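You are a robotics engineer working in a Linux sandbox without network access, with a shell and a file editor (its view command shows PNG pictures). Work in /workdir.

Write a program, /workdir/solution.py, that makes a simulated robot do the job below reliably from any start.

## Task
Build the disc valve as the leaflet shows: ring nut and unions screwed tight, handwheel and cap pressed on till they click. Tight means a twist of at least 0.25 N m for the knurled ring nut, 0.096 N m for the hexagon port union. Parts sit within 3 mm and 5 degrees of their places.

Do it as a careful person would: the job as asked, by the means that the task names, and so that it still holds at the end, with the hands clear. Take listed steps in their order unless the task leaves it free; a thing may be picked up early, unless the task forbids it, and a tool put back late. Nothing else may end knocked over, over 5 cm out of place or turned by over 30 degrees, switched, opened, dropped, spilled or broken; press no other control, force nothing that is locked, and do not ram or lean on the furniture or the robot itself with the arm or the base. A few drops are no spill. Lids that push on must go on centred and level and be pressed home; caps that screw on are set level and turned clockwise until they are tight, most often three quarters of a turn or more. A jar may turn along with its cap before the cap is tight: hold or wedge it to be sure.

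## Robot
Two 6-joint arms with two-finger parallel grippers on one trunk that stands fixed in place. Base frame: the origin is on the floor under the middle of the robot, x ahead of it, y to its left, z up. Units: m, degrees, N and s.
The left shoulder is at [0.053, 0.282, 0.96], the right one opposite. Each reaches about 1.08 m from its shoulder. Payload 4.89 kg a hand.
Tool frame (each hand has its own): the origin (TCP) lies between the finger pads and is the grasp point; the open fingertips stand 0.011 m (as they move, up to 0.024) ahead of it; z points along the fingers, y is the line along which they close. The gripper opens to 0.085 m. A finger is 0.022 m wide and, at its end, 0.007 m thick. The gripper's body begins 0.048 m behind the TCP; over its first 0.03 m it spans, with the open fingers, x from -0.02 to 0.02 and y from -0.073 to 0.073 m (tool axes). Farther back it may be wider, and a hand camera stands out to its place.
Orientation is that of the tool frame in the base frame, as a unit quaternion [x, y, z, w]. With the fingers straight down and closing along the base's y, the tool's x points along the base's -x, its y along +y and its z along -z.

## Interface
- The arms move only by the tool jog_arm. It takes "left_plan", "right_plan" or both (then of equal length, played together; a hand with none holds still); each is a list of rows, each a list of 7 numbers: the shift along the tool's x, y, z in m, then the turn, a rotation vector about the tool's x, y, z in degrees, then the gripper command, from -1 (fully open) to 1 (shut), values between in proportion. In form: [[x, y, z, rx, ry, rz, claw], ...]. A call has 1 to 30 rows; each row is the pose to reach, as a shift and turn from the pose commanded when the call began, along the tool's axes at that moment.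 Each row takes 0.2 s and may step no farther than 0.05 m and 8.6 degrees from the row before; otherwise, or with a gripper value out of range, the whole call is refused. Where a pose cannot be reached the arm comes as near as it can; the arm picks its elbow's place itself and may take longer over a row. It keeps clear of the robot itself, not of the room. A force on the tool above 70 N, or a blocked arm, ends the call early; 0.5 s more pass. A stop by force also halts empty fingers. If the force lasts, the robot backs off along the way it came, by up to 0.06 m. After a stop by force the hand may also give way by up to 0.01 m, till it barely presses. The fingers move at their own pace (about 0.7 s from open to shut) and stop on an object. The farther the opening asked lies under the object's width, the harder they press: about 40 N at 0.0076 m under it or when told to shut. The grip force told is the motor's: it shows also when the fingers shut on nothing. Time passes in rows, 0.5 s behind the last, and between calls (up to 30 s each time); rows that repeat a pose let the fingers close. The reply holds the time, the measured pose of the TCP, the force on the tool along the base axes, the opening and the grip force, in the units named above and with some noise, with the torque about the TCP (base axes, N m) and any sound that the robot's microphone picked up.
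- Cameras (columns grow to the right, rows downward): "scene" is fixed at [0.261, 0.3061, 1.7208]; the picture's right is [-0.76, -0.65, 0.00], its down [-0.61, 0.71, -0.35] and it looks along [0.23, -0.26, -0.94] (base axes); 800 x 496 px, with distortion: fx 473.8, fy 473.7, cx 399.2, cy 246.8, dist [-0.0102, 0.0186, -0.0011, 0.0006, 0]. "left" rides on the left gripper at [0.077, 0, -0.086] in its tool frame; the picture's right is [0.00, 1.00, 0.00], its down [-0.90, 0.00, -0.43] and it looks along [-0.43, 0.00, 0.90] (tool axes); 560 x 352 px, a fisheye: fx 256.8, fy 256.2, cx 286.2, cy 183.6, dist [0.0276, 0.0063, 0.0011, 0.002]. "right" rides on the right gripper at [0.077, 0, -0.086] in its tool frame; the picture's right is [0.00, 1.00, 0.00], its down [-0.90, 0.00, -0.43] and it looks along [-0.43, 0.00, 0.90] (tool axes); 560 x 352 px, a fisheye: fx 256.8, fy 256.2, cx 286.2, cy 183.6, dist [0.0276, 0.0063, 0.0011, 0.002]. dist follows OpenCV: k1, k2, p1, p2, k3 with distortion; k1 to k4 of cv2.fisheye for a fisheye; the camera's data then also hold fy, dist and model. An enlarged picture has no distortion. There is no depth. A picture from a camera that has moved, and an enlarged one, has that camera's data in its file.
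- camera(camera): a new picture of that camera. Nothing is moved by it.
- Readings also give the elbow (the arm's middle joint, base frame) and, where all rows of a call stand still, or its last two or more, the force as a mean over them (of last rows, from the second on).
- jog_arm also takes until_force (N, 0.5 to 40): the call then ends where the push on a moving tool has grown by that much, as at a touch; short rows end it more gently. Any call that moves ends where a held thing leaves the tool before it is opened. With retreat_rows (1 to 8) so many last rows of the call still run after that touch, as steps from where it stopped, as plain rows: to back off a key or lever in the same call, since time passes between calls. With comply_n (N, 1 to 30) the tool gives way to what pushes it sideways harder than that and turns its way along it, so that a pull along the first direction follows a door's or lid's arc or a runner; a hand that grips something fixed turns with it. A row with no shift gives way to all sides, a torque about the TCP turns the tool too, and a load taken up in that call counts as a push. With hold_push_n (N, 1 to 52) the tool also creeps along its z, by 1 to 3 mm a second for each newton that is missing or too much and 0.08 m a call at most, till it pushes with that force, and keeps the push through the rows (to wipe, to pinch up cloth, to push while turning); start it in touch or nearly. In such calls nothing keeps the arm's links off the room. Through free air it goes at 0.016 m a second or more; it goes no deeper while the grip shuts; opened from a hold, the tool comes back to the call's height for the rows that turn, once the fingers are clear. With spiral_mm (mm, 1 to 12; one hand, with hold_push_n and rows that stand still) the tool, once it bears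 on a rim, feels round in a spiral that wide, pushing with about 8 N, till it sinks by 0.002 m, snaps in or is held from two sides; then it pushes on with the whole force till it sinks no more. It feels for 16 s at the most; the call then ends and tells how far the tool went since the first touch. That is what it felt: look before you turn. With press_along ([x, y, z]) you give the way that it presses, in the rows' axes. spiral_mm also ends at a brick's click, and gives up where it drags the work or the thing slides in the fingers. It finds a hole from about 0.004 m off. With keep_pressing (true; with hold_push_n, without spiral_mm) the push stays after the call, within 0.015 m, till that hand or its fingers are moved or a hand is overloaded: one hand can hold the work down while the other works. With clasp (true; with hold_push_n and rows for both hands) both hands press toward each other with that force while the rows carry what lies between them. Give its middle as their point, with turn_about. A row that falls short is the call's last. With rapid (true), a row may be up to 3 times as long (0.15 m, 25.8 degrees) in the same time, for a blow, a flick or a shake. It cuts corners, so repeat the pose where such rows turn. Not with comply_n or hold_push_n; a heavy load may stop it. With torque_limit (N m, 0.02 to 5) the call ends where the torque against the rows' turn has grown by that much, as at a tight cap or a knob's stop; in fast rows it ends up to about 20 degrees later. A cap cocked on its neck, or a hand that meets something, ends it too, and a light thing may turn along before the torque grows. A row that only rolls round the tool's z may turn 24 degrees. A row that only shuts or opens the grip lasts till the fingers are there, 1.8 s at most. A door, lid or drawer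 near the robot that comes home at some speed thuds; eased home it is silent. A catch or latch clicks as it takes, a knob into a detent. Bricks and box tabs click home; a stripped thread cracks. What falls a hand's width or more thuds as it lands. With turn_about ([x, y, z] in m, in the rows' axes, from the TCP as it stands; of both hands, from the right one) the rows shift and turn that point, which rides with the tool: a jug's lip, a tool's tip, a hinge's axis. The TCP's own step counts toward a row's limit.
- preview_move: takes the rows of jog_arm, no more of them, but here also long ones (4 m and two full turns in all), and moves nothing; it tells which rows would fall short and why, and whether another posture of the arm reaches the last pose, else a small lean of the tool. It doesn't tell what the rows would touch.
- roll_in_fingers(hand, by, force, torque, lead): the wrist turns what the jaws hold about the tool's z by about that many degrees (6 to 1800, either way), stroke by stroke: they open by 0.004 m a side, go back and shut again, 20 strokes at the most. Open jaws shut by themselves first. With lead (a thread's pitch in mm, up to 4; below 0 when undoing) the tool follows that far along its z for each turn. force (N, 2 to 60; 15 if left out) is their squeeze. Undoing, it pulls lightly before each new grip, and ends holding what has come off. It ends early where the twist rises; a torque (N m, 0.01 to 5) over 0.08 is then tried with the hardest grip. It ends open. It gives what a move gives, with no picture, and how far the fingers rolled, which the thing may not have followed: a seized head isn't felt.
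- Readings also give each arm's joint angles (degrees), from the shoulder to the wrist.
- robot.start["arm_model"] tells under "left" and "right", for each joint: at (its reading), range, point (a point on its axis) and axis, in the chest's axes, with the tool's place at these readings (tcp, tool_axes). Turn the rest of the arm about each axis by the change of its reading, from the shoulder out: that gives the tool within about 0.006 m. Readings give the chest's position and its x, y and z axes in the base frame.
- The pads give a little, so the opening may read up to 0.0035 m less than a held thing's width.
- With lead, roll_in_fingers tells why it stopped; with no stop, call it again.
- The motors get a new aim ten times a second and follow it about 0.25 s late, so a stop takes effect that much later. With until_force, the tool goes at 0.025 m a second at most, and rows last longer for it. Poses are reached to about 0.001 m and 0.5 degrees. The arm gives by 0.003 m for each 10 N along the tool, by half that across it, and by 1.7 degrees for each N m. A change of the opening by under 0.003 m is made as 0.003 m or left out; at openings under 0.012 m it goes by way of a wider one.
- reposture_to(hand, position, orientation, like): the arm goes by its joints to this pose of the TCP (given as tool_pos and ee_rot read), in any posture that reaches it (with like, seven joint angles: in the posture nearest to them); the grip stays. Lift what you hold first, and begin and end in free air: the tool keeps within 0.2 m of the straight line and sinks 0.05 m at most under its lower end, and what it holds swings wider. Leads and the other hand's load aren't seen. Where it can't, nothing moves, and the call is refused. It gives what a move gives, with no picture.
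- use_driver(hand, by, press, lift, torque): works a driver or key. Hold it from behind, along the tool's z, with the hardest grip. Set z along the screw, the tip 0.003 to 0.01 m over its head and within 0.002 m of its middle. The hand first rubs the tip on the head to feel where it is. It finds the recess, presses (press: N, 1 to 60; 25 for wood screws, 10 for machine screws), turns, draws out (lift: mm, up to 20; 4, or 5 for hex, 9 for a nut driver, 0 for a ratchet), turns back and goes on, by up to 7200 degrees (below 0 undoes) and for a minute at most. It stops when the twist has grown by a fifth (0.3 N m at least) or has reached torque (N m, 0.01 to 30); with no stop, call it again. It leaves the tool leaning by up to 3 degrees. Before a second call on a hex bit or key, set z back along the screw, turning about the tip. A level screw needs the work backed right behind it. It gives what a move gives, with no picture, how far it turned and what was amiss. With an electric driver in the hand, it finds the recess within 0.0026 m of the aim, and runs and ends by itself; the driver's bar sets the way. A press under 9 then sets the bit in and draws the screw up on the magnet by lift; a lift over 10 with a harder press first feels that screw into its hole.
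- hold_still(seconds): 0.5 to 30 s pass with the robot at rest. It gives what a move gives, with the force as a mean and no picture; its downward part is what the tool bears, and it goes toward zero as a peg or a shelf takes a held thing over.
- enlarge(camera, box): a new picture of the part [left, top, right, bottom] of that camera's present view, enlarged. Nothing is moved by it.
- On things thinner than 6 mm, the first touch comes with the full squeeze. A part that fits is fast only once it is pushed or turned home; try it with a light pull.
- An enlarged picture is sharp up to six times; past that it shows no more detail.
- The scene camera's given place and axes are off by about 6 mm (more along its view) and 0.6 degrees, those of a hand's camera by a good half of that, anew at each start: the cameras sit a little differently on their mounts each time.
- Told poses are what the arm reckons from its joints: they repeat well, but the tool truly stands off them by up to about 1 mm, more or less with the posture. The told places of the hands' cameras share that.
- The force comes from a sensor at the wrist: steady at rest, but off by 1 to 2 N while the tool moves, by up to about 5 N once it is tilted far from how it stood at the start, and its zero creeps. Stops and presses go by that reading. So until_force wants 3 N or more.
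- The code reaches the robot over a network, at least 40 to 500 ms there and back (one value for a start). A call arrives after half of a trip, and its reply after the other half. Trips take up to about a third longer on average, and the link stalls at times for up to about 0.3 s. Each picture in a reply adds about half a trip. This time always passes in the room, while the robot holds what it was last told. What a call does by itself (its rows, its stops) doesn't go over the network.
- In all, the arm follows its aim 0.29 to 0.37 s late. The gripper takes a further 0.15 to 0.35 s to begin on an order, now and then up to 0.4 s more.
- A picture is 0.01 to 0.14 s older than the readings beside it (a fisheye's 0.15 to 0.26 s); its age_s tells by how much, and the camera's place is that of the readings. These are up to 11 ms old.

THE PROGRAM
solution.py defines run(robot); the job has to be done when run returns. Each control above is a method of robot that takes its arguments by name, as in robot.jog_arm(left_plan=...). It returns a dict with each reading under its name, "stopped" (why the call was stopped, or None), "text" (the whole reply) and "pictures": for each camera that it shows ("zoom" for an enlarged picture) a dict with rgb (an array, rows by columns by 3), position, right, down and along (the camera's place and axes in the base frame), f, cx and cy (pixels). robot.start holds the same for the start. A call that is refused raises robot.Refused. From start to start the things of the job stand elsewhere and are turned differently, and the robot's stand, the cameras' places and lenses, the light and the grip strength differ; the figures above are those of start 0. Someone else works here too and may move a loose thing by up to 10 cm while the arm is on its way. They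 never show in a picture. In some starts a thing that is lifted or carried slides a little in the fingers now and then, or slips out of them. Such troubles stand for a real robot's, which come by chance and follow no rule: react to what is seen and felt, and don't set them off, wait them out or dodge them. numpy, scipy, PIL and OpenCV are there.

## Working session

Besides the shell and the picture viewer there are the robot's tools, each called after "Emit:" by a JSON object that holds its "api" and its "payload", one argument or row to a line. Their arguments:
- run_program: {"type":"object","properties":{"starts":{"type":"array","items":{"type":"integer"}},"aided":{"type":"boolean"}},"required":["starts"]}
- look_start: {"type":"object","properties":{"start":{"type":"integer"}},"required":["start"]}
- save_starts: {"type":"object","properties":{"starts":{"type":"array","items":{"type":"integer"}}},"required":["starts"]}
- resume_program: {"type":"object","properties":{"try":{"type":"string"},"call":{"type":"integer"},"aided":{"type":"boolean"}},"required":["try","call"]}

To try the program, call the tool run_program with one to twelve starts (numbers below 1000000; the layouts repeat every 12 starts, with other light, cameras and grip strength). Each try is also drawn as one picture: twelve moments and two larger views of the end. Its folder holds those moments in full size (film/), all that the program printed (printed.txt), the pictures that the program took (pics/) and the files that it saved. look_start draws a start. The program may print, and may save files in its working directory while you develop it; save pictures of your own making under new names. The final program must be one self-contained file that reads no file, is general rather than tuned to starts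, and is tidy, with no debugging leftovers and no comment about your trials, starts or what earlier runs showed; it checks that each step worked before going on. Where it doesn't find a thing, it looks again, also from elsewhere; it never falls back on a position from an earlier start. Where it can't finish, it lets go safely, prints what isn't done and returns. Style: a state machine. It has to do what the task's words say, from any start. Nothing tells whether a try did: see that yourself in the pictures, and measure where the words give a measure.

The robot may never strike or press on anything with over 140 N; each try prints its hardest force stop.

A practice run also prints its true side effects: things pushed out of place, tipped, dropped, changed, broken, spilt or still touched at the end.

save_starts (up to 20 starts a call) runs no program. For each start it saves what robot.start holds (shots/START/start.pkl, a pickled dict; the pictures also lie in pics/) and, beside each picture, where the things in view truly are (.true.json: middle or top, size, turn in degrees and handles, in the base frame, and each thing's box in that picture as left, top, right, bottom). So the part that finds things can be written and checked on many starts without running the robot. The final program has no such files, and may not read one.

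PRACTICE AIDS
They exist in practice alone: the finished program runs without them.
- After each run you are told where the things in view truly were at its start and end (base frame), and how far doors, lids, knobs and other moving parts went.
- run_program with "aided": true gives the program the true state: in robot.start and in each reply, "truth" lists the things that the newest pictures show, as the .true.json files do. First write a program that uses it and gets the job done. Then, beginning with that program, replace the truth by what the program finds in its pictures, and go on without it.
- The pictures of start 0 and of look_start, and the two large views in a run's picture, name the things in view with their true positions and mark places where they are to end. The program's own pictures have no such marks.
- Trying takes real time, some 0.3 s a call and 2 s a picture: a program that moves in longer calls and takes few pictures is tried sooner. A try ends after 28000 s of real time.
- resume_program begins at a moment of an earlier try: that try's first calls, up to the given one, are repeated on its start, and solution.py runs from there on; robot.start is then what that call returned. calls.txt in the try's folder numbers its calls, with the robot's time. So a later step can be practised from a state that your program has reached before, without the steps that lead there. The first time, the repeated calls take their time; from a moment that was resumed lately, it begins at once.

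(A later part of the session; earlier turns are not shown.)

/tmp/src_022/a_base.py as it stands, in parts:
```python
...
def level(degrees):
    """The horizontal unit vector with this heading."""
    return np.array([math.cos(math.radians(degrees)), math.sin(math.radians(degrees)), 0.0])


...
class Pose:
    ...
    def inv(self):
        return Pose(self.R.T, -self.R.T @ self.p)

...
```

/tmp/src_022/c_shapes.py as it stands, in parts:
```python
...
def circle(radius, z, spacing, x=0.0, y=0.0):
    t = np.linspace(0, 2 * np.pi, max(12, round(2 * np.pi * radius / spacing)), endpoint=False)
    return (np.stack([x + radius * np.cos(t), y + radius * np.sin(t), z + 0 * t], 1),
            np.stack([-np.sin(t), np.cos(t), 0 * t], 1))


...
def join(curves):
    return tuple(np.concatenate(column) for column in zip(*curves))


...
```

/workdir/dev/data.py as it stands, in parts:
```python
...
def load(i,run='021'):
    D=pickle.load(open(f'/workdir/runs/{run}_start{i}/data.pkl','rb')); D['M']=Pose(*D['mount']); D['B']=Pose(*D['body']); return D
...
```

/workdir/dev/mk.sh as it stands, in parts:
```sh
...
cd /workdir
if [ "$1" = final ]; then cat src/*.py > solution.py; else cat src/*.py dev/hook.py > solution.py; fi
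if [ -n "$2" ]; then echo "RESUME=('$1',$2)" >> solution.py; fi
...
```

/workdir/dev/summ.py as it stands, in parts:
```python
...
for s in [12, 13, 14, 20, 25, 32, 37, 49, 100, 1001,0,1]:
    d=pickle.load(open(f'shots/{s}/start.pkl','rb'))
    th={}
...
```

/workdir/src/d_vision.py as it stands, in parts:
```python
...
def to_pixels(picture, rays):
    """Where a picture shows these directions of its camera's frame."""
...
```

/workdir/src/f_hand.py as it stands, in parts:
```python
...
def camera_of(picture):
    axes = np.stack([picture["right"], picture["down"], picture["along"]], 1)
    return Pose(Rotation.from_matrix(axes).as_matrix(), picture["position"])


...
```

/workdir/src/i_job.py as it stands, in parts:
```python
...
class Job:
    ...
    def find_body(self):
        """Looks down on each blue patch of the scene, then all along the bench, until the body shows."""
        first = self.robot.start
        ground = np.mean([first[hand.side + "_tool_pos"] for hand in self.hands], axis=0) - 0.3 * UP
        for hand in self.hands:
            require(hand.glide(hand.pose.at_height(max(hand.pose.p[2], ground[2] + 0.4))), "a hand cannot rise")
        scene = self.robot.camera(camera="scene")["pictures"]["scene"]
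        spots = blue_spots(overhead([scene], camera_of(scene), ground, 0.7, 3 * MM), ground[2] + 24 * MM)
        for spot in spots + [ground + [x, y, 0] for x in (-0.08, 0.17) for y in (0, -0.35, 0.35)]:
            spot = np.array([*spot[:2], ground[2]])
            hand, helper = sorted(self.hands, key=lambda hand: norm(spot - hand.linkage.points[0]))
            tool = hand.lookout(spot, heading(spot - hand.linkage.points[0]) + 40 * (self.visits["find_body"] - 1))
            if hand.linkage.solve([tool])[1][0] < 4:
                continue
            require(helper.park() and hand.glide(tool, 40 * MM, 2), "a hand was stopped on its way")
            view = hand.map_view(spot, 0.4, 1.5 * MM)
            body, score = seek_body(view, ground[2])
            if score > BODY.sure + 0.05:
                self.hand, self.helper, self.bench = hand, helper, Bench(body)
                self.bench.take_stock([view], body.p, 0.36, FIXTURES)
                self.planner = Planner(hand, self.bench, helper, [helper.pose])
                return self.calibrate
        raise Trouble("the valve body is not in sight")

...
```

```bash
cd /workdir; head -40 runs/024_start17/log.txt | cut -c1-220; cat src/b_kin.py
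```

```text
   0.0 == find_body seat call 0 real 0 rss 119
   7.6    ! jog_arm stopped in row 12 (right hand): the force on the tool passed its limit at 70 N (the readings are from after th
   7.6     short glide park [92.7  8.5]
   7.6 TROUBLE a hand was stopped on its way
   7.6 == recover seat call 5 real 6 rss 146
   7.6 == find_body seat call 5 real 6 rss 146
  11.7    ! jog_arm stopped in row 3 (right hand): the force on the tool passed its limit at 89 N (the readings are from after the
  11.7     short glide park [65.1  9.8]
  11.7 TROUBLE a hand was stopped on its way
  11.7 == recover seat call 10 real 12 rss 146
  11.7 == find_body seat call 10 real 12 rss 146
  15.6    ! jog_arm stopped in row 2 (right hand): the force on the tool passed its limit at 70 N (the readings are from after the
  15.6     short glide park [54.2 10.4]
  15.6 TROUBLE a hand was stopped on its way
  15.6 == recover seat call 15 real 17 rss 146
  15.6 == find_body seat call 15 real 17 rss 146
  19.6    ! jog_arm stopped in row 2 (right hand): the force on the tool passed its limit at 73 N (the readings are from after the
  19.6     short glide park [44.  11.5]
  19.6 TROUBLE a hand was stopped on its way
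  19.6 == recover seat call 20 real 22 rss 146
  19.6 == find_body seat call 20 real 22 rss 146
  23.5    ! jog_arm stopped in row 2 (right hand): the force on the tool passed its limit at 77 N (the readings are from after the
  23.5     short glide park [40.1 11.5]
  23.5 TROUBLE a hand was stopped on its way
  23.5 == recover seat call 25 real 26 rss 147
  23.5 == find_body seat call 25 real 26 rss 147
  27.4    ! jog_arm stopped in row 2 (right hand): the force on the tool passed its limit at 87 N (the readings are from after the
  27.4     short glide park [34.2 12.6]
  27.4 TROUBLE a hand was stopped on its way
  27.4 == recover seat call 30 real 31 rss 147
  27.4 == find_body seat call 30 real 31 rss 147
  31.4    ! jog_arm stopped in row 2 (right hand): the force on the tool passed its limit at 115 N (the readings are from after th
  31.4     short glide park [31.4 13.7]
  31.4 TROUBLE a hand was stopped on its way
  31.4 == recover seat call 35 real 36 rss 147
  31.4 == find_body seat call 35 real 36 rss 147
  35.6    ! jog_arm stopped in row 2 (right hand): the force on the tool passed its limit at 114 N (the readings are from after th
  35.6     short glide park [30.1 13.6]
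  35.6 TROUBLE a hand was stopped on its way
  35.6 == recover seat call 40 real 41 rss 147

# ---------------------------------------------------------------- the robot's shape

def signed_angle(a, b, axis):
    """Degrees from a to b about the axis; a and b are square to it."""
    return np.degrees(np.arctan2(np.sum(np.cross(a, b) * axis, -1), np.sum(a * b, -1)))


class Linkage:
    """Closed-form inverse kinematics of one arm, in the posture that it has at the start."""

    def __init__(self, start, side):
        model = start["arm_model"][side]
        used = [k for k, axis in enumerate(model["axis"]) if norm(axis) > 0.5]
        chest = Pose(np.array(start["chest axes"]).T, start["chest position"])
        self.used = used
        self.home = np.array(model["at"])[used]
        self.limits = np.array(model["range"])[used]
        self.axes = unit(np.array(model["axis"])[used] @ chest.R.T)
        self.points = chest @ np.array(model["point"])[used]
        tool = chest @ Pose(np.array(model["tool_axes"]).T, model["tcp"])
        a, p = self.axes, self.points
        wrist = p[5] + a[5] * ((p[4] - p[5]) @ a[5])
        self.tool_length = (tool.p - wrist) @ tool.z
        self.roll_sign = np.sign(a[5] @ tool.z)
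        self.roll_home = signed_angle(a[4], tool.R[:, 0], a[5])
        self.wrist_link = (wrist - p[4]) @ a[4]
        self.wrist_sign = np.sign(a[4] @ np.cross(a[1], tool.z))
        self.bend_home = signed_angle(a[1], tool.z, a[4])
        self.offsets = (p[[1, 2, 4]] - p[0]) @ a[1]
        flat = lambda v: v - a[1] * (v @ a[1])
        self.upper, self.fore = flat(p[2] - p[1]), flat(p[3] - p[2])

    def solve(self, poses):
        """Joint angles, margin to the limits (degrees; below 0: out of reach) and link spheres."""
        a, base = self.axes, self.points[0]
        tcp, R = np.array([q.p for q in poses]), np.array([q.R for q in poses])
        z = R[:, :, 2]
        wrist = tcp - self.tool_length * z
        radial = np.hypot(*(wrist - base)[:, :2].T)
        bearing = (np.arctan2(*(wrist - base)[:, 1::-1].T)
                   - np.arcsin(np.clip(self.offsets[2] / radial, -1, 1)))
        ahead = np.stack([np.cos(bearing), np.sin(bearing), 0 * bearing], 1)
        side = np.cross(UP, ahead)
        fifth = self.wrist_sign * unit(np.cross(side, z))
        knuckle = wrist - self.wrist_link * fifth
        x, height = np.sum((knuckle - base) * ahead, 1), (knuckle - base)[:, 2]
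        span, l1, l2 = np.hypot(x, height), norm(self.upper), norm(self.fore)
        spread = np.arccos(np.clip((span ** 2 + l1 ** 2 - l2 ** 2) / (2 * span * l1), -1, 1))
        fold = np.arccos(np.clip((span ** 2 - l1 ** 2 - l2 ** 2) / (2 * l1 * l2), -1, 1))
        pitch = np.arctan2(x, height) - spread
        along = lambda t: np.sin(t)[:, None] * ahead + np.cos(t)[:, None] * UP
        upper, fore = l1 * along(pitch), l2 * along(pitch + fold)
        flip = np.sign(a[3] @ a[1])
        change = np.stack([
            signed_angle(a[1], side, a[0]),
            signed_angle(UP, upper, side) - signed_angle(UP, self.upper, a[1]),
            np.degrees(fold) - signed_angle(self.upper, self.fore, a[1]),
            flip * (signed_angle(fore, fifth, side) - signed_angle(self.fore, a[4], a[1])),
            signed_angle(side, z, fifth) - self.bend_home,
            signed_angle(fifth, R[:, :, 0], self.roll_sign * z) - self.roll_home], 1)
        middle = self.limits.mean(1)
        joints = middle + wrap(self.home + change - middle)
        margin = np.minimum(joints - self.limits[:, 0], self.limits[:, 1] - joints).min(1)
        straight = np.degrees(np.arcsin(np.clip(np.linalg.norm(np.cross(side, z), axis=1), 0, 1)))
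        margin = np.minimum.reduce([margin, straight - 12, np.degrees(fold) - 15,
                                    500 * (radial - abs(self.offsets[2]) - 0.05)])
        shoulder = base + self.offsets[0] * side
        elbow = base + self.offsets[1] * side + upper
        outward = -np.sign(self.offsets[2]) * side
        links = [(shoulder, shoulder + upper, 0.062, 8), (shoulder + upper, elbow, 0.068, 3),
                 (elbow, elbow + fore, 0.048, 10), (elbow + fore + 0.02 * outward, knuckle, 0.05, 4),
                 (knuckle - 0.02 * np.sign(self.wrist_link) * fifth, wrist, 0.05, 4),
                 (wrist - 0.02 * z, wrist + 0.07 * z, 0.046, 4)]
        centres = np.stack([p + s * (q - p) for p, q, _, n in links for s in np.linspace(0, 1, n)], 1)
        radii = np.concatenate([[r] * n for _, _, r, n in links])
        return joints, margin, centres, radii
```

View /workdir/runs/024_start17/film.png

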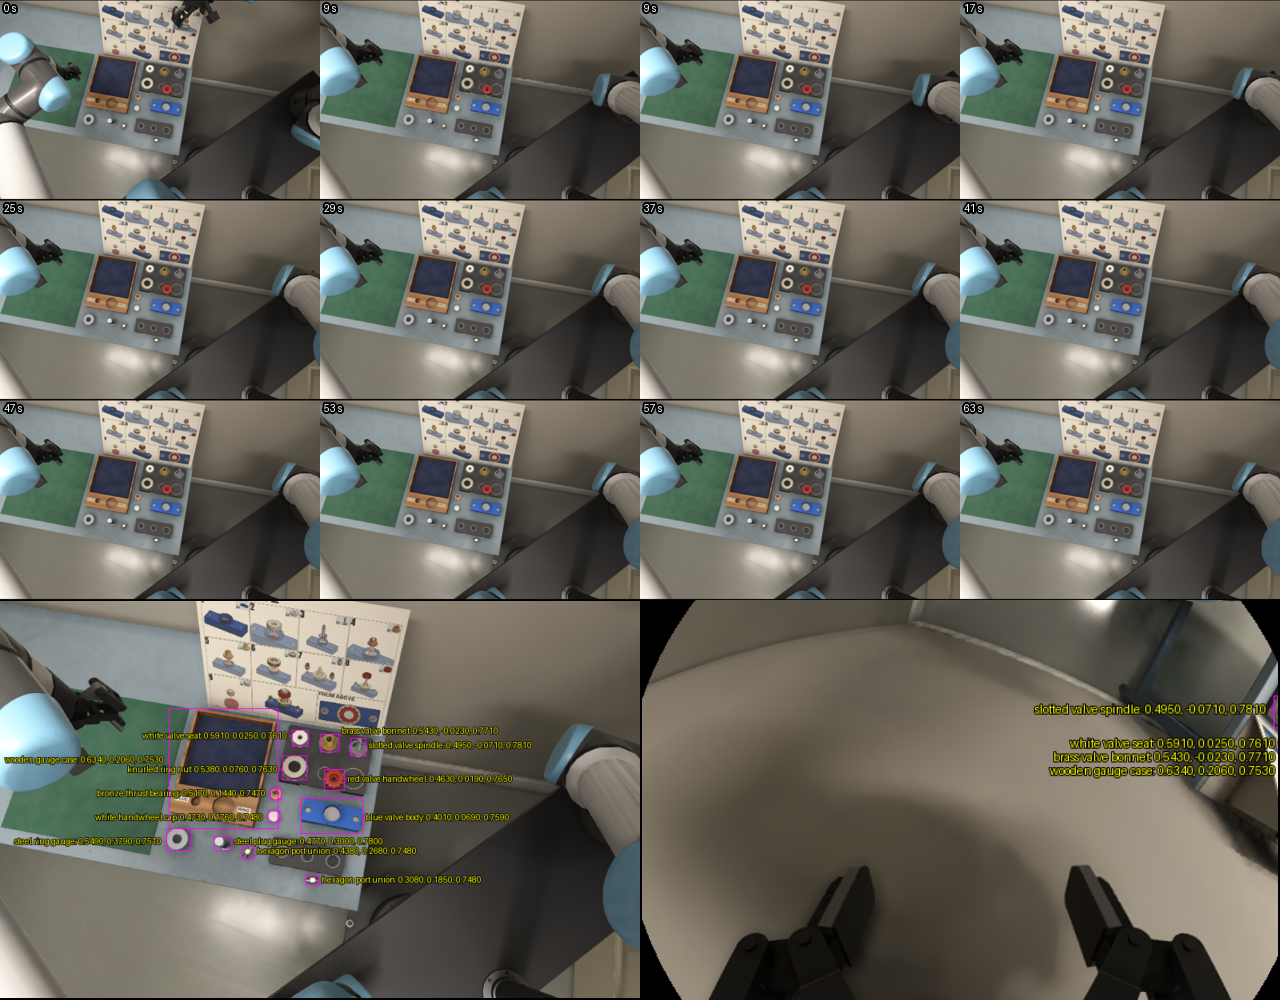

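```bash
cd /workdir; ls shots | head -30; ls runs/024_start17/pics | head -5; cat runs/024_start17/pics/*scene.json | head -30; python3 - <<'EOF'
import pickle,glob,numpy as np
for s in sorted(glob.glob('shots/*'),key=lambda p:int(p.split('/')[1])):
    S=pickle.load(open(s+'/start.pkl','rb'))
    import json
    T=json.load(open(glob.glob(s+'/pics/*scene.true.json')[0]))
    T=T if isinstance(T,list) else T.get('things',T)
    L=[t for t in T if 'leaflet' in t['name']]
    print(s,np.round(S['right_tool_pos'],2),np.round(S['left_tool_pos'],2),[(t.get('centre'),t.get('yaw')) for t in L])
EOF
```

```text
0
1
10
100
1001
11
12
13
14
2
20
25
3
32
37
4
49
5
6
7
8
9
000_left.json
000_left.png
000_right.json
000_right.png
000_scene.json
{"position": [0.2456, 0.1994, 1.7447], "right": [-0.5646, -0.8253, 0.0], "down": [-0.7986, 0.5463, -0.2525], "along": [0.2084, -0.1425, -0.9676], "f": 569.0, "cx": 399.2, "cy": 246.8, "fy": 568.8, "dist": [-0.0102, 0.0186, -0.0011, 0.0006, 0], "model": "radial", "age_s": 0.039}{"position": [0.2456, 0.1994, 1.7447], "right": [-0.5646, -0.8253, 0.0], "down": [-0.7986, 0.5463, -0.2525], "along": [0.2084, -0.1425, -0.9676], "f": 569.0, "cx": 399.2, "cy": 246.8, "fy": 568.8, "dist": [-0.0102, 0.0186, -0.0011, 0.0006, 0], "model": "radial", "age_s": 0.045}{"position": [0.2456, 0.1994, 1.7447], "right": [-0.5646, -0.8253, 0.0], "down": [-0.7986, 0.5463, -0.2525], "along": [0.2084, -0.1425, -0.9676], "f": 569.0, "cx": 399.2, "cy": 246.8, "fy": 568.8, "dist": [-0.0102, 0.0186, -0.0011, 0.0006, 0], "model": "radial", "age_s": 0.049}{"position": [0.2456, 0.1994, 1.7447], "right": [-0.5646, -0.8253, 0.0], "down": [-0.7986, 0.5463, -0.2525], "along": [0.2084, -0.1425, -0.9676], "f": 569.0, "cx": 399.2, "cy": 246.8, "fy": 568.8, "dist": [-0.0102, 0.0186, -0.0011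, 0.0006, 0], "model": "radial", "age_s": 0.032}{"position": [0.2456, 0.1994, 1.7447], "right": [-0.5646, -0.8253, 0.0], "down": [-0.7986, 0.5463, -0.2525], "along": [0.2084, -0.1425, -0.9676], "f": 569.0, "cx": 399.2, "cy": 246.8, "fy": 568.8, "dist": [-0.0102, 0.0186, -0.0011, 0.0006, 0], "model": "radial", "age_s": 0.021}{"position": [0.2456, 0.1994, 1.7447], "right": [-0.5646, -0.8253, 0.0], "down": [-0.7986, 0.5463, -0.2525], "along": [0.2084, -0.1425, -0.9676], "f": 569.0, "cx": 399.2, "cy": 246.8, "fy": 568.8, "dist": [-0.0102, 0.0186, -0.0011, 0.0006, 0], "model": "radial", "age_s": 0.03}{"position": [0.2456, 0.1994, 1.7447], "right": [-0.5646, -0.8253, 0.0], "down": [-0.7986, 0.5463, -0.2525], "along": [0.2084, -0.1425, -0.9676], "f": 569.0, "cx": 399.2, "cy": 246.8, "fy": 568.8, "dist": [-0.0102, 0.0186, -0.0011, 0.0006, 0], "model": "radial", "age_s": 0.049}{"position": [0.2456, 0.1994, 1.7447], "right": [-0.5646, -0.8253, 0.0], "down": [-0.7986, 0.5463, -0.2525], "along": [0.2084, -0.1425, -0.9676], "f": 569.0, "cx": 399.2, "cy": 246.8, "fy": 568.8, "dist": [-0.0102, 0.0186, -0.0011, 0.0006, 0], "model": "radial", "age_s": 0.025}{"position": [0.2456, 0.1994, 1.7447], "right": [-0.5646, -0.8253, 0.0], "down": [-0.7986, 0.5463, -0.2525], "along": [0.2084, -0.1425, -0.9676], "f": 569.0, "cx": 399.2, "cy": 246.8, "fy": 568.8, "dist": [-0.0102, 0.0186, -0.0011, 0.0006, 0], "model": "radial", "age_s": 0.041}{"position": [0.2456, 0.1994, 1.7447], "right": [-0.5646, -0.8253, 0.0], "down": [-0.7986, 0.5463, -0.2525], "along": [0.2084, -0.1425, -0.9676], "f": 569.0, "cx": 399.2, "cy": 246.8, "fy": 568.8, "dist": [-0.0102, 0.0186, -0.0011, 0.0006, 0], "model": "radial", "age_s": 0.034}{"position": [0.2456, 0.1994, 1.7447], "right": [-0.5646, -0.8253, 0.0], "down": [-0.7986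, 0.5463, -0.2525], "along": [0.2084, -0.1425, -0.9676], "f": 569.0, "cx": 399.2, "cy": 246.8, "fy": 568.8, "dist": [-0.0102, 0.0186, -0.0011, 0.0006, 0], "model": "radial", "age_s": 0.02}{"position": [0.2456, 0.1994, 1.7447], "right": [-0.5646, -0.8253, 0.0], "down": [-0.7986, 0.5463, -0.2525], "along": [0.2084, -0.1425, -0.9676], "f": 569.0, "cx": 399.2, "cy": 246.8, "fy": 568.8, "dist": [-0.0102, 0.0186, -0.0011, 0.0006, 0], "model": "radial", "age_s": 0.047}{"position": [0.2456, 0.1994, 1.7447], "right": [-0.5646, -0.8253, 0.0], "down": [-0.7986, 0.5463, -0.2525], "along": [0.2084, -0.1425, -0.9676], "f": 569.0, "cx": 399.2, "cy": 246.8, "fy": 568.8, "dist": [-0.0102, 0.0186, -0.0011, 0.0006, 0], "model": "radial", "age_s": 0.024}{"position": [0.2456, 0.1994, 1.7447], "right": [-0.5646, -0.8253, 0.0], "down": [-0.7986, 0.5463, -0.2525], "along": [0.2084, -0.1425, -0.9676], "f": 569.0, "cx": 399.2, "cy": 246.8, "fy": 568.8, "dist": [-0.0102, 0.0186, -0.0011, 0.0006, 0], "model": "radial", "age_s": 0.04}{"position": [0.2456, 0.1994, 1.7447], "right": [-0.5646, -0.8253, 0.0], "down": [-0.7986, 0.5463, -0.2525], "along": [0.2084, -0.1425, -0.9676], "f": 569.0, "cx": 399.2, "cy": 246.8, "fy": 568.8, "dist": [-0.0102, 0.0186, -0.0011, 0.0006, 0], "model": "radial", "age_s": 0.046}shots/0 [ 0.53 -0.29  1.03] [0.66 0.25 1.04] [([0.778, -0.127, 0.873], -135.0)]
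shots/1 [ 0.66 -0.26  1.07] [0.65 0.23 1.03] [([0.778, -0.127, 0.873], -135.0)]
shots/2 [ 0.51 -0.24  1.03] [0.54 0.17 1.  ] [([0.742, -0.162, 0.873], -135.0)]
shots/3 [ 0.6  -0.29  1.03] [0.53 0.18 1.03] [([0.778, -0.127, 0.873], -135.0)]
shots/4 [ 0.6  -0.11  1.07] [0.64 0.34 1.06] [([0.813, -0.021, 0.873], -135.0)]
shots/5 [ 0.54 -0.15  1.05] [0.58 0.26 1.03] [([0.707, -0.056, 0.873], -135.0)]
shots/6 [ 0.53 -0.18  1.02] [0.61 0.3  1.02] [([0.742, -0.092, 0.873], -135.0)]
shots/7 [ 0.52 -0.21  1.  ] [0.69 0.27 1.01] [([0.742, -0.162, 0.873], -135.0)]
shots/8 [ 0.38 -0.5   1.02] [ 0.56 -0.02  1.  ] [([0.61, -0.64, 0.873], 180.0)]
shots/9 [ 0.59 -0.24  1.01] [0.59 0.25 1.  ] [([0.815, -0.095, 0.873], -134.0)]
shots/10 [ 0.51 -0.24  1.  ] [0.59 0.23 1.07] [([0.812, -0.096, 0.873], -135.0)]
shots/11 [ 0.51 -0.23  1.07] [0.61 0.2  1.08] [([0.742, -0.162, 0.873], -135.0)]
shots/12 [ 0.63 -0.27  1.05] [0.62 0.21 1.06] [([0.778, -0.127, 0.873], -135.0)]
shots/13 [ 0.54 -0.28  1.06] [0.54 0.26 1.02] [([0.778, -0.127, 0.873], -135.0)]
shots/14 [ 0.56 -0.23  1.02] [0.54 0.28 1.02] [([0.742, -0.162, 0.873], -135.0)]
shots/20 [ 0.39 -0.59  1.01] [ 0.56 -0.06  1.08] [([0.61, -0.64, 0.873], 180.0)]
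shots/25 [ 0.55 -0.27  1.01] [0.68 0.29 1.05] [([0.778, -0.127, 0.873], -135.0)]
shots/32 [ 0.42 -0.55  0.99] [ 0.47 -0.06  1.02] [([0.61, -0.64, 0.873], 180.0)]
shots/37 [ 0.58 -0.3   1.03] [0.57 0.23 1.01] [([0.778, -0.127, 0.873], -135.0)]
shots/49 [ 0.52 -0.22  1.03] [0.57 0.16 1.06] [([0.778, -0.127, 0.873], -135.0)]
shots/100 [ 0.55 -0.12  0.98] [0.61 0.31 1.04] [([0.813, -0.021, 0.873], -135.0)]
shots/1001 [ 0.55 -0.13  1.06] [0.67 0.39 1.03] [([0.707, -0.056, 0.873], -135.0)]
```

```bash
cd /workdir; cat > /tmp/w1.py <<'EOF'
import pickle,glob,json,sys
exec(''.join(open(f).read() for f in sorted(glob.glob('src/*.py'))))
ims=[]
for s in (0,5,8,4,1001,20):
    S=pickle.load(open(f'shots/{s}/start.pkl','rb')); pic=S['pictures']['scene']
    T=json.load(open(glob.glob(f'shots/{s}/pics/*scene.true.json')[0])); T=T if isinstance(T,list) else T.get('things',T)
    L=[t for t in T if 'leaflet' in t['name']][0]
    im=np.ascontiguousarray(np.uint8(pic['rgb'])[...,::-1]); cam=camera_of(pic)
    c=np.array(L['centre']); a=level(L['yaw']); n=level(L['yaw']+90)
    if n@c<0: n=-n
    for off,col in ((0,(0,255,0)),(0.1,(0,255,255)),(0.2,(0,0,255))):
        for z in (0,):
            P=np.array([[*(c+off*n+t*a)[:2],z] for t in np.linspace(-1.5,1.5,60)]); loc=cam.inv@P
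            px=to_pixels(pic,loc[loc[:,2]>0.1])
            for p in px: cv2.circle(im,tuple(np.round(p).astype(int)),2,col,-1)
    cv2.putText(im,str(s),(5,25),0,.8,(255,255,255),2); ims.append(im)
    print(s,L)
cv2.imwrite('/tmp/w1.png',np.vstack([np.hstack(ims[i:i+2]) for i in (0,2,4)]))
EOF
python3 /tmp/w1.py; grep -n "class Leaflet" -A28 src/c_shapes.py; grep -n "class Slab" -A40 src/c_shapes.py
```

```text
0 {'name': 'disc valve leaflet', 'centre': [0.778, -0.127, 0.873], 'size': [0.42, 0.193, 0.265], 'yaw': -135.0, 'tilt': 0, 'foot_top_z': [0.74, 1.005], 'box': [231, 16, 450, 168]}
5 {'name': 'disc valve leaflet', 'centre': [0.707, -0.056, 0.873], 'size': [0.42, 0.193, 0.265], 'yaw': -135.0, 'tilt': 0, 'foot_top_z': [0.74, 1.005], 'box': [280, 57, 491, 207]}
8 {'name': 'disc valve leaflet', 'centre': [0.61, -0.64, 0.873], 'size': [0.42, 0.193, 0.265], 'yaw': 180.0, 'tilt': 0, 'foot_top_z': [0.74, 1.005], 'box': [253, -6, 521, 163]}
4 {'name': 'disc valve leaflet', 'centre': [0.813, -0.021, 0.873], 'size': [0.42, 0.193, 0.265], 'yaw': -135.0, 'tilt': 0, 'foot_top_z': [0.74, 1.005], 'box': [250, 18, 483, 168]}
1001 {'name': 'disc valve leaflet', 'centre': [0.707, -0.056, 0.873], 'size': [0.42, 0.193, 0.265], 'yaw': -135.0, 'tilt': 0, 'foot_top_z': [0.74, 1.005], 'box': [237, 7, 534, 195]}
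20 {'name': 'disc valve leaflet', 'centre': [0.61, -0.64, 0.873], 'size': [0.42, 0.193, 0.265], 'yaw': 180.0, 'tilt': 0, 'foot_top_z': [0.74, 1.005], 'box': [200, -6, 510, 152]}
202:class Leaflet:
203-    """The card that leans back from its foot on the x axis, and the room behind it."""
204-
205-    period, yaw_step, middle, size, height = 360.0, 2.0, np.array([0.1, 0.0, 0.0]), 0.5, 0.265
206-    CARD = Pose(turn([1, 0, 0], 60))
207-
208-    def __init__(self):
209-        spacing = 8 * MM
210-        outline = polyline(np.array([[-210, 90, 0], [-210, 0, 0], [210, 0, 0], [210, 90, 0]]) * MM, 2 * spacing)
211-        panels = [polyline(np.array(line) * MM, 2 * spacing)
212-                  for line in ([[-200, 94.5, 0], [200, 94.5, 0]], [[51, 7, 0], [51, 94, 0]])]
213-        plan, tangents = join([rectangle(68.7 * MM, 25.8 * MM, 0, spacing), circle(27.5 * MM, 0, spacing),
214-                               circle(12.2 * MM, 0, spacing)])
215-        points, tangents = join([outline, *panels, (plan + [126.7 * MM, 45.3 * MM, 0], tangents)])
216-        self.creases = self.CARD @ points, self.CARD @ tangents
217-        self.skin = self.CARD @ (np.array([[x, y, 0] for x in (-210, 210) for y in (0, 306)]) * MM)
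218-
219-    def distance(self, points):
220-        x, y, z = np.moveaxis(points, -1, 0)
221-        return np.maximum.reduce([points @ self.CARD.z, np.abs(x) - 0.21, z - 0.265, y - 0.2])
222-
223-    def edges(self, eye):
224-        return self.creases if angle(eye, self.CARD.z) < 75 else [column[:0] for column in self.creases]
225-
226-
227-class Balls:
228-    """The links of an arm that stands still."""
229-
230-    def __init__(self, centres, radii):
136:class Slab:
137-    """A box that stands on the plane z = 0, with rings and holes (x, y, radius) on its top."""
138-
139-    period, yaw_step = 360.0, 4.0
140-
141-    def __init__(self, length, width, height, rings=(), holes=()):
142-        self.half = np.array([length, width, height]) * MM / 2
143-        self.height, self.size = height * MM, norm(self.half)
144-        self.middle = self.half * UP
145-        self.holes = np.reshape(holes, (-1, 3)) * MM
146-        outline = [rectangle(*self.half[:2], z, 4 * MM, 5 * MM) for z in (0, self.height)]
147-        self.skin = join(outline)[0]
148-        self.creases = join(outline + [circle(r * MM, self.height, 4 * MM, x * MM, y * MM)
149-                                       for x, y, r in (*rings, *holes)])
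150-
151-    def distance(self, points):
152-        depth = box_depth(points - self.middle, self.half)
153-        for x, y, radius in self.holes:
154-            depth = np.maximum(depth, radius - np.hypot(points[..., 0] - x, points[..., 1] - y))
155-        return depth
156-
157-    def edges(self, eye):
158-        return self.creases
159-
160-
161-class Case(Slab):
162-    """The gauge case: a block with two pockets, and an open tray behind it."""
163-
164-    TRAY, TRAY_HALF = np.array([0, 30, 30]) * MM, np.array([90, 90, 24]) * MM
165-
166-    def __init__(self):
167-        super().__init__(192, 252, 26, holes=((-41.7, -93, 11), (22, -93, 25)))
168-        points, tangents = rectangle(*self.TRAY_HALF[:2], self.height, 4 * MM)
169-        self.creases = join([self.creases, (points + self.TRAY * [1, 1, 0], tangents)])
170-
171-    def distance(self, points):
172-        return np.maximum(super().distance(points), -box_depth(points - self.TRAY, self.TRAY_HALF))
173-
174-
175-class Body(Slab):
176-    """The valve body: a block with a threaded collar round its bore and a port at each end."""
```

View /tmp/w1.png

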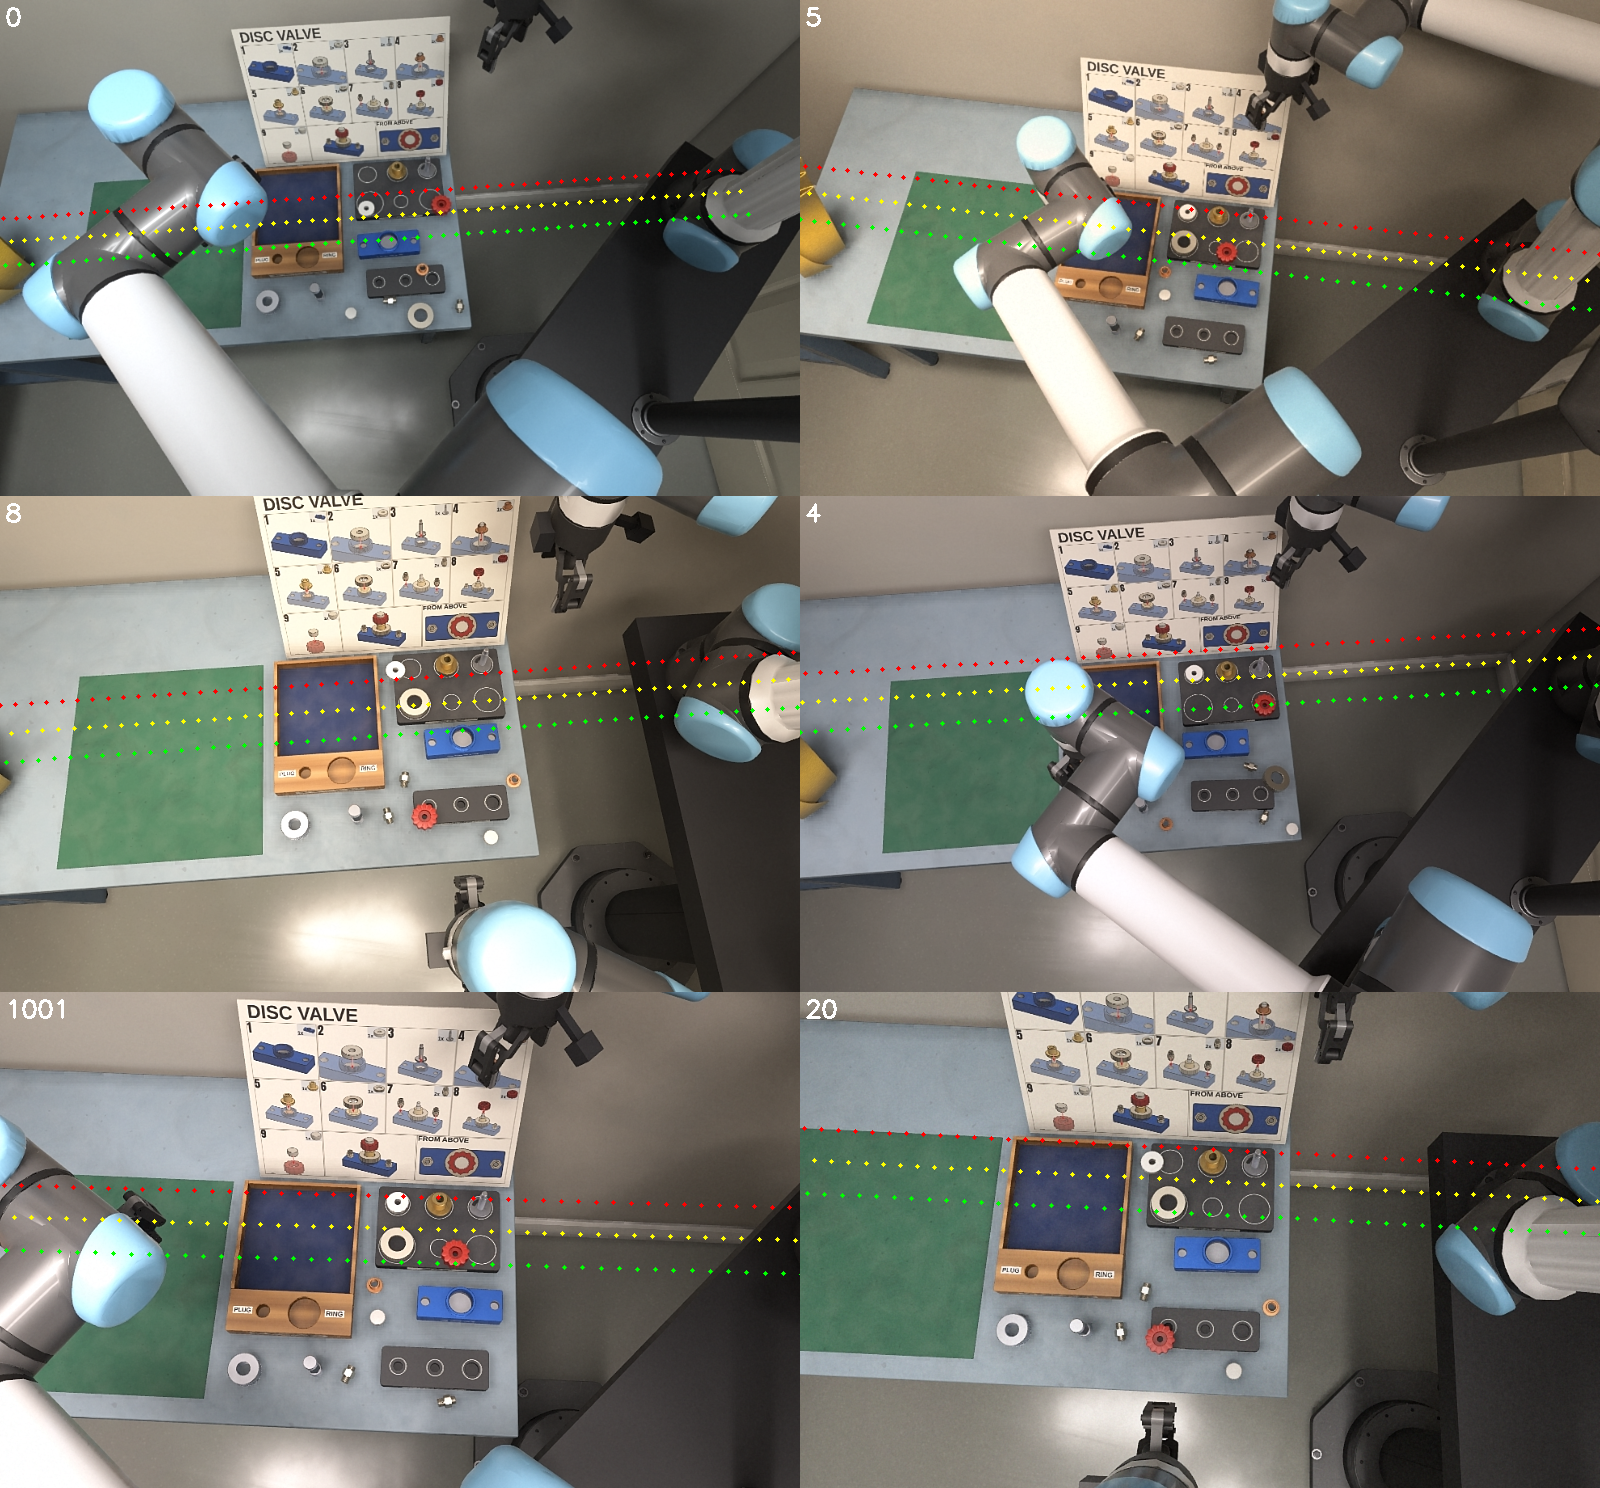

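```bash
cd /workdir; awk '/== inspect port union/{c++} c>=1' runs/024_start15/log.txt | grep -v -E "screw|twist_to| body | part |feel False" | cut -c1-200 | head -120
```

```text
 375.5 == inspect port union call 196 real 761 rss 353
 380.8     close 0.48 f048 moved [-1.6 -1.4 -0.7] tilt 90 foot -0.8  true d[ 0.2  0.  -0.2] tilt 90
 380.8     plan w27+10 lean 0 rest tilt 90
 380.8 == pick port union call 200 real 772 rss 353
 391.9     pick 0.45 [-0.6  0.1  0. ] f049
 396.8 == set_down port union call 205 real 785 rss 353
 402.1     held True 0.64 f050 [-2.1 -0.3  1.3] 0.6 deg w 27.3  true d[ 1.2  1.2 -2.7] tilt 91
 409.6 == inspect port union call 211 real 812 rss 353
 413.5     close 0.54 f051 moved [  1.6   1.  -17.3] tilt 90 foot -3.7  true d[  3.3   2.2 -18.5] tilt 90
 413.5 TROUBLE the port union is not where it was
 413.5 == recover port union call 215 real 823 rss 353
 420.1 == survey port union call 217 real 830 rss 353
 428.1     f052
 428.1 == inspect port union call 227 real 866 rss 369
 448.9     close 0.58 f053 moved [-0.3  3.6 -1.1] tilt 90 foot -1.1  true d[-0.2  0.3 -0.6] tilt 90
 448.9     plan w20+14 lean 45 rest tilt 0
 448.9 == pick port union call 231 real 887 rss 369
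 455.8     pick 0.53 [-0.1 -0.4 -0. ] f054
 460.5 == set_down port union call 236 real 899 rss 369
 465.8     held True 0.57 f055 [-0.1  0.4  0.4] 1.0 deg w 19.5  true d[-0.5 -0.  -0.2] tilt 1
 468.7    ! jog_arm stopped in row 3 (right hand): the force on the tool changed by as much as was asked; the commanded pose now l
 468.7     feel True [ 0.1 -0.2 12.9] F [0.8 0.  0.3]
 471.8 == inspect port union call 242 real 912 rss 369
 476.8     close 0.29 f056 moved [  0.9  -0.4 -25.6] tilt 0 foot 1.4  true d[ -0.    0.8 -14.5] tilt 0
 476.8 TROUBLE the port union is not where it was
 476.8 == recover port union call 246 real 923 rss 369
 483.2 == survey port union call 248 real 927 rss 369
 492.3     f057
 492.3 == survey port union call 258 real 960 rss 370
 517.7     f058
 517.7 == inspect port union call 268 real 1013 rss 429
 543.1     close 0.38 f059 moved [22.7 22.6 -0.7] tilt 90 foot 9.3  true d[244.1 133.4 -10.6] tilt 0
 543.1 TROUBLE the port union is not where it was
 543.1 == recover port union call 272 real 1044 rss 429
 549.7 == survey port union call 274 real 1050 rss 429
 556.9     f060
 556.9 == inspect port union call 284 real 1089 rss 429
 580.8     close 0.60 f061 moved [17.1  7.9  3.3] tilt 0 foot 15.8  true d[-0.3 -0.4 -0.1] tilt 0
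 580.8 TROUBLE the port union is not where it was
 580.8 == recover port union call 288 real 1115 rss 429
 587.7 == survey port union call 290 real 1120 rss 429
 602.0     f062
 602.0 == inspect port union call 301 real 1159 rss 429
 624.6     close 0.62 f063 moved [ 0.8 -0.2 -1.4] tilt 0 foot 15.6  true d[-0.2 -0.5 -0.2] tilt 0
 624.6     plan w13+14 lean 0 fit
 624.6 == pick port union call 305 real 1178 rss 429
 627.8     pick 0.69 [0.2 0.1 0. ] f064
 632.7 == place port union call 310 real 1187 rss 429
 644.4     held True 0.69 f065 [0.2 0.4 2.8] 0.2 deg w 12.4  true d[-0.3 -0.6 -0.3] tilt 0
 658.7     place True yaw -178.1>-114.1 z 67.2 F [-0.3 -0.1  3. ] T 0.012 w 12.4
 661.1 == check port union call 320 real 1244 rss 429
 739.0    ! jog_arm stopped in row 7 (right hand): the torque grew by the amount asked; the commanded pose is now the measured one
 745.0 == line_up port union call 362 real 1395 rss 429
 753.5 == tighten port union call 364 real 1401 rss 429
 793.8 == check port union call 391 real 1489 rss 429
 798.1 == survey port union call 394 real 1498 rss 429
 809.2     f079
 809.2 == survey port union call 404 real 1534 rss 429
 834.9     f080
 834.9 == inspect port union call 414 real 1567 rss 429
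 847.6     close 0.13 f081 moved [  2.2 -19.3 -12.2] tilt 99 foot -13.4  true d[-143.   -39.2  -27.7] tilt 90
 847.6 TROUBLE the port union is not where it was
 847.6 == recover port union call 418 real 1581 rss 429
 852.8 == survey port union call 420 real 1585 rss 429
 860.2     f082
 860.2 == inspect port union call 430 real 1609 rss 429
 871.3     close 0.52 f083 moved [ 0.1 -0.1 -0.6] tilt 90 foot 15.4  true d[ 0.6  0.1 -0. ] tilt 90
 871.3     plan w20+14 lean 50 rest tilt 0
 871.3 == pick port union call 434 real 1625 rss 429
 883.0     short go pick [ 2.  11.3]
 883.0 TROUBLE the hand was stopped on its way
 883.0 == recover port union call 436 real 1636 rss 429
 885.8 == survey port union call 438 real 1639 rss 429
 894.1     f084
 894.1 == inspect port union call 448 real 1661 rss 429
 903.4     close 0.52 f085 moved [ 0.2 -0.7 -0.5] tilt 90 foot 15.4  true d[ 0.7 -0.2 -0. ] tilt 90
 903.4     plan w20+14 lean 50 rest tilt 0
 903.4 == pick port union call 452 real 1678 rss 429
 910.5     short go pick [2.3 4.4]
 910.5 TROUBLE the hand was stopped on its way
 910.5 == recover port union call 453 real 1683 rss 429
 913.3 == survey port union call 455 real 1686 rss 429
 918.1 TROUBLE there is no free way for the hand
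 918.1 == recover port union call 460 real 1696 rss 429
 921.7     short glide <genexpr> [17.9  0.3]
 922.6     short glide <genexpr> [16.1  0.4]
 923.6     short glide <genexpr> [15.2  0.4]
 923.6 == survey port union call 464 real 1702 rss 429
 923.6 TROUBLE there is no free way for the hand
 923.6 == recover port union call 464 real 1702 rss 429
 925.6     short glide <genexpr> [37.1  0.3]
 926.5     short glide <genexpr> [34.   0.5]
 927.5     short glide <genexpr> [32.3  0.6]
 927.5 == survey port union call 468 real 1706 rss 429
 927.5 TROUBLE there is no free way for the hand
 927.5 == recover port union call 468 real 1706 rss 429
 929.5     short glide <genexpr> [37.4  0.2]
 930.5     short glide <genexpr> [34.6  0.4]
 931.4     short glide <genexpr> [32.2  0.7]
 931.4 == survey port union call 472 real 1711 rss 429
 931.4 TROUBLE there is no free way for the hand
 931.4 == recover port union call 472 real 1711 rss 429
 933.5     short glide <genexpr> [37.5  0.1]
 934.5     short glide <genexpr> [35.3  0.4]
 935.4     short glide <genexpr> [33.   0.5]
 935.4 == survey port union call 476 real 1716 rss 429
 935.4 TROUBLE there is no free way for the hand
 935.4 == recover port union call 476 real 1716 rss 429
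 937.5     short glide <genexpr> [37.8  0.3]
 938.6     short glide <genexpr> [34.5  0.7]
 939.5     short glide <genexpr> [33.8  0.6]
 939.5 == survey port union call 480 real 1721 rss 429
 939.5 TROUBLE there is no free way for the hand
 939.5 == recover port union call 480 real 1721 rss 429
 941.8     short glide <genexpr> [37.7  0.2]
 942.7     short glide <genexpr> [35.3  0.2]
 943.6     short glide <genexpr> [32.9  0.7]
 943.6 == survey port union call 484 real 1726 rss 429
 943.6 TROUBLE there is no free way for the hand
 943.6 == recover port union call 484 real 1726 rss 429
```

```bash
cd /workdir; cat > dev/mont.py <<'EOF'
import sys,cv2,numpy as np
# mont.py run h width f1 f2 ...
run,h,W=sys.argv[1],int(sys.argv[2]),int(sys.argv[3]); rows=[[]]; x=0
for n in sys.argv[4:]:
    im=cv2.imread('runs/%s/f%03d.jpg'%(run,int(n))); im=cv2.resize(im,(round(im.shape[1]*h/im.shape[0]),h),interpolation=cv2.INTER_AREA)
    cv2.putText(im,n,(5,h-8),0,.7,(0,255,255),2)
    if x+im.shape[1]>W: rows.append([]); x=0
    rows[-1].append(im); x+=im.shape[1]
rows=[np.hstack(r) for r in rows if r]; w=max(r.shape[1] for r in rows)
cv2.imwrite('/tmp/m.jpg',np.vstack([np.pad(r,((0,0),(0,w-r.shape[1]),(0,0))) for r in rows]),[1,88])
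EOF
python3 dev/mont.py 024_start15 380 1540 48 49 50 51 53 54 55 56 61
```

```text
(no output)
```

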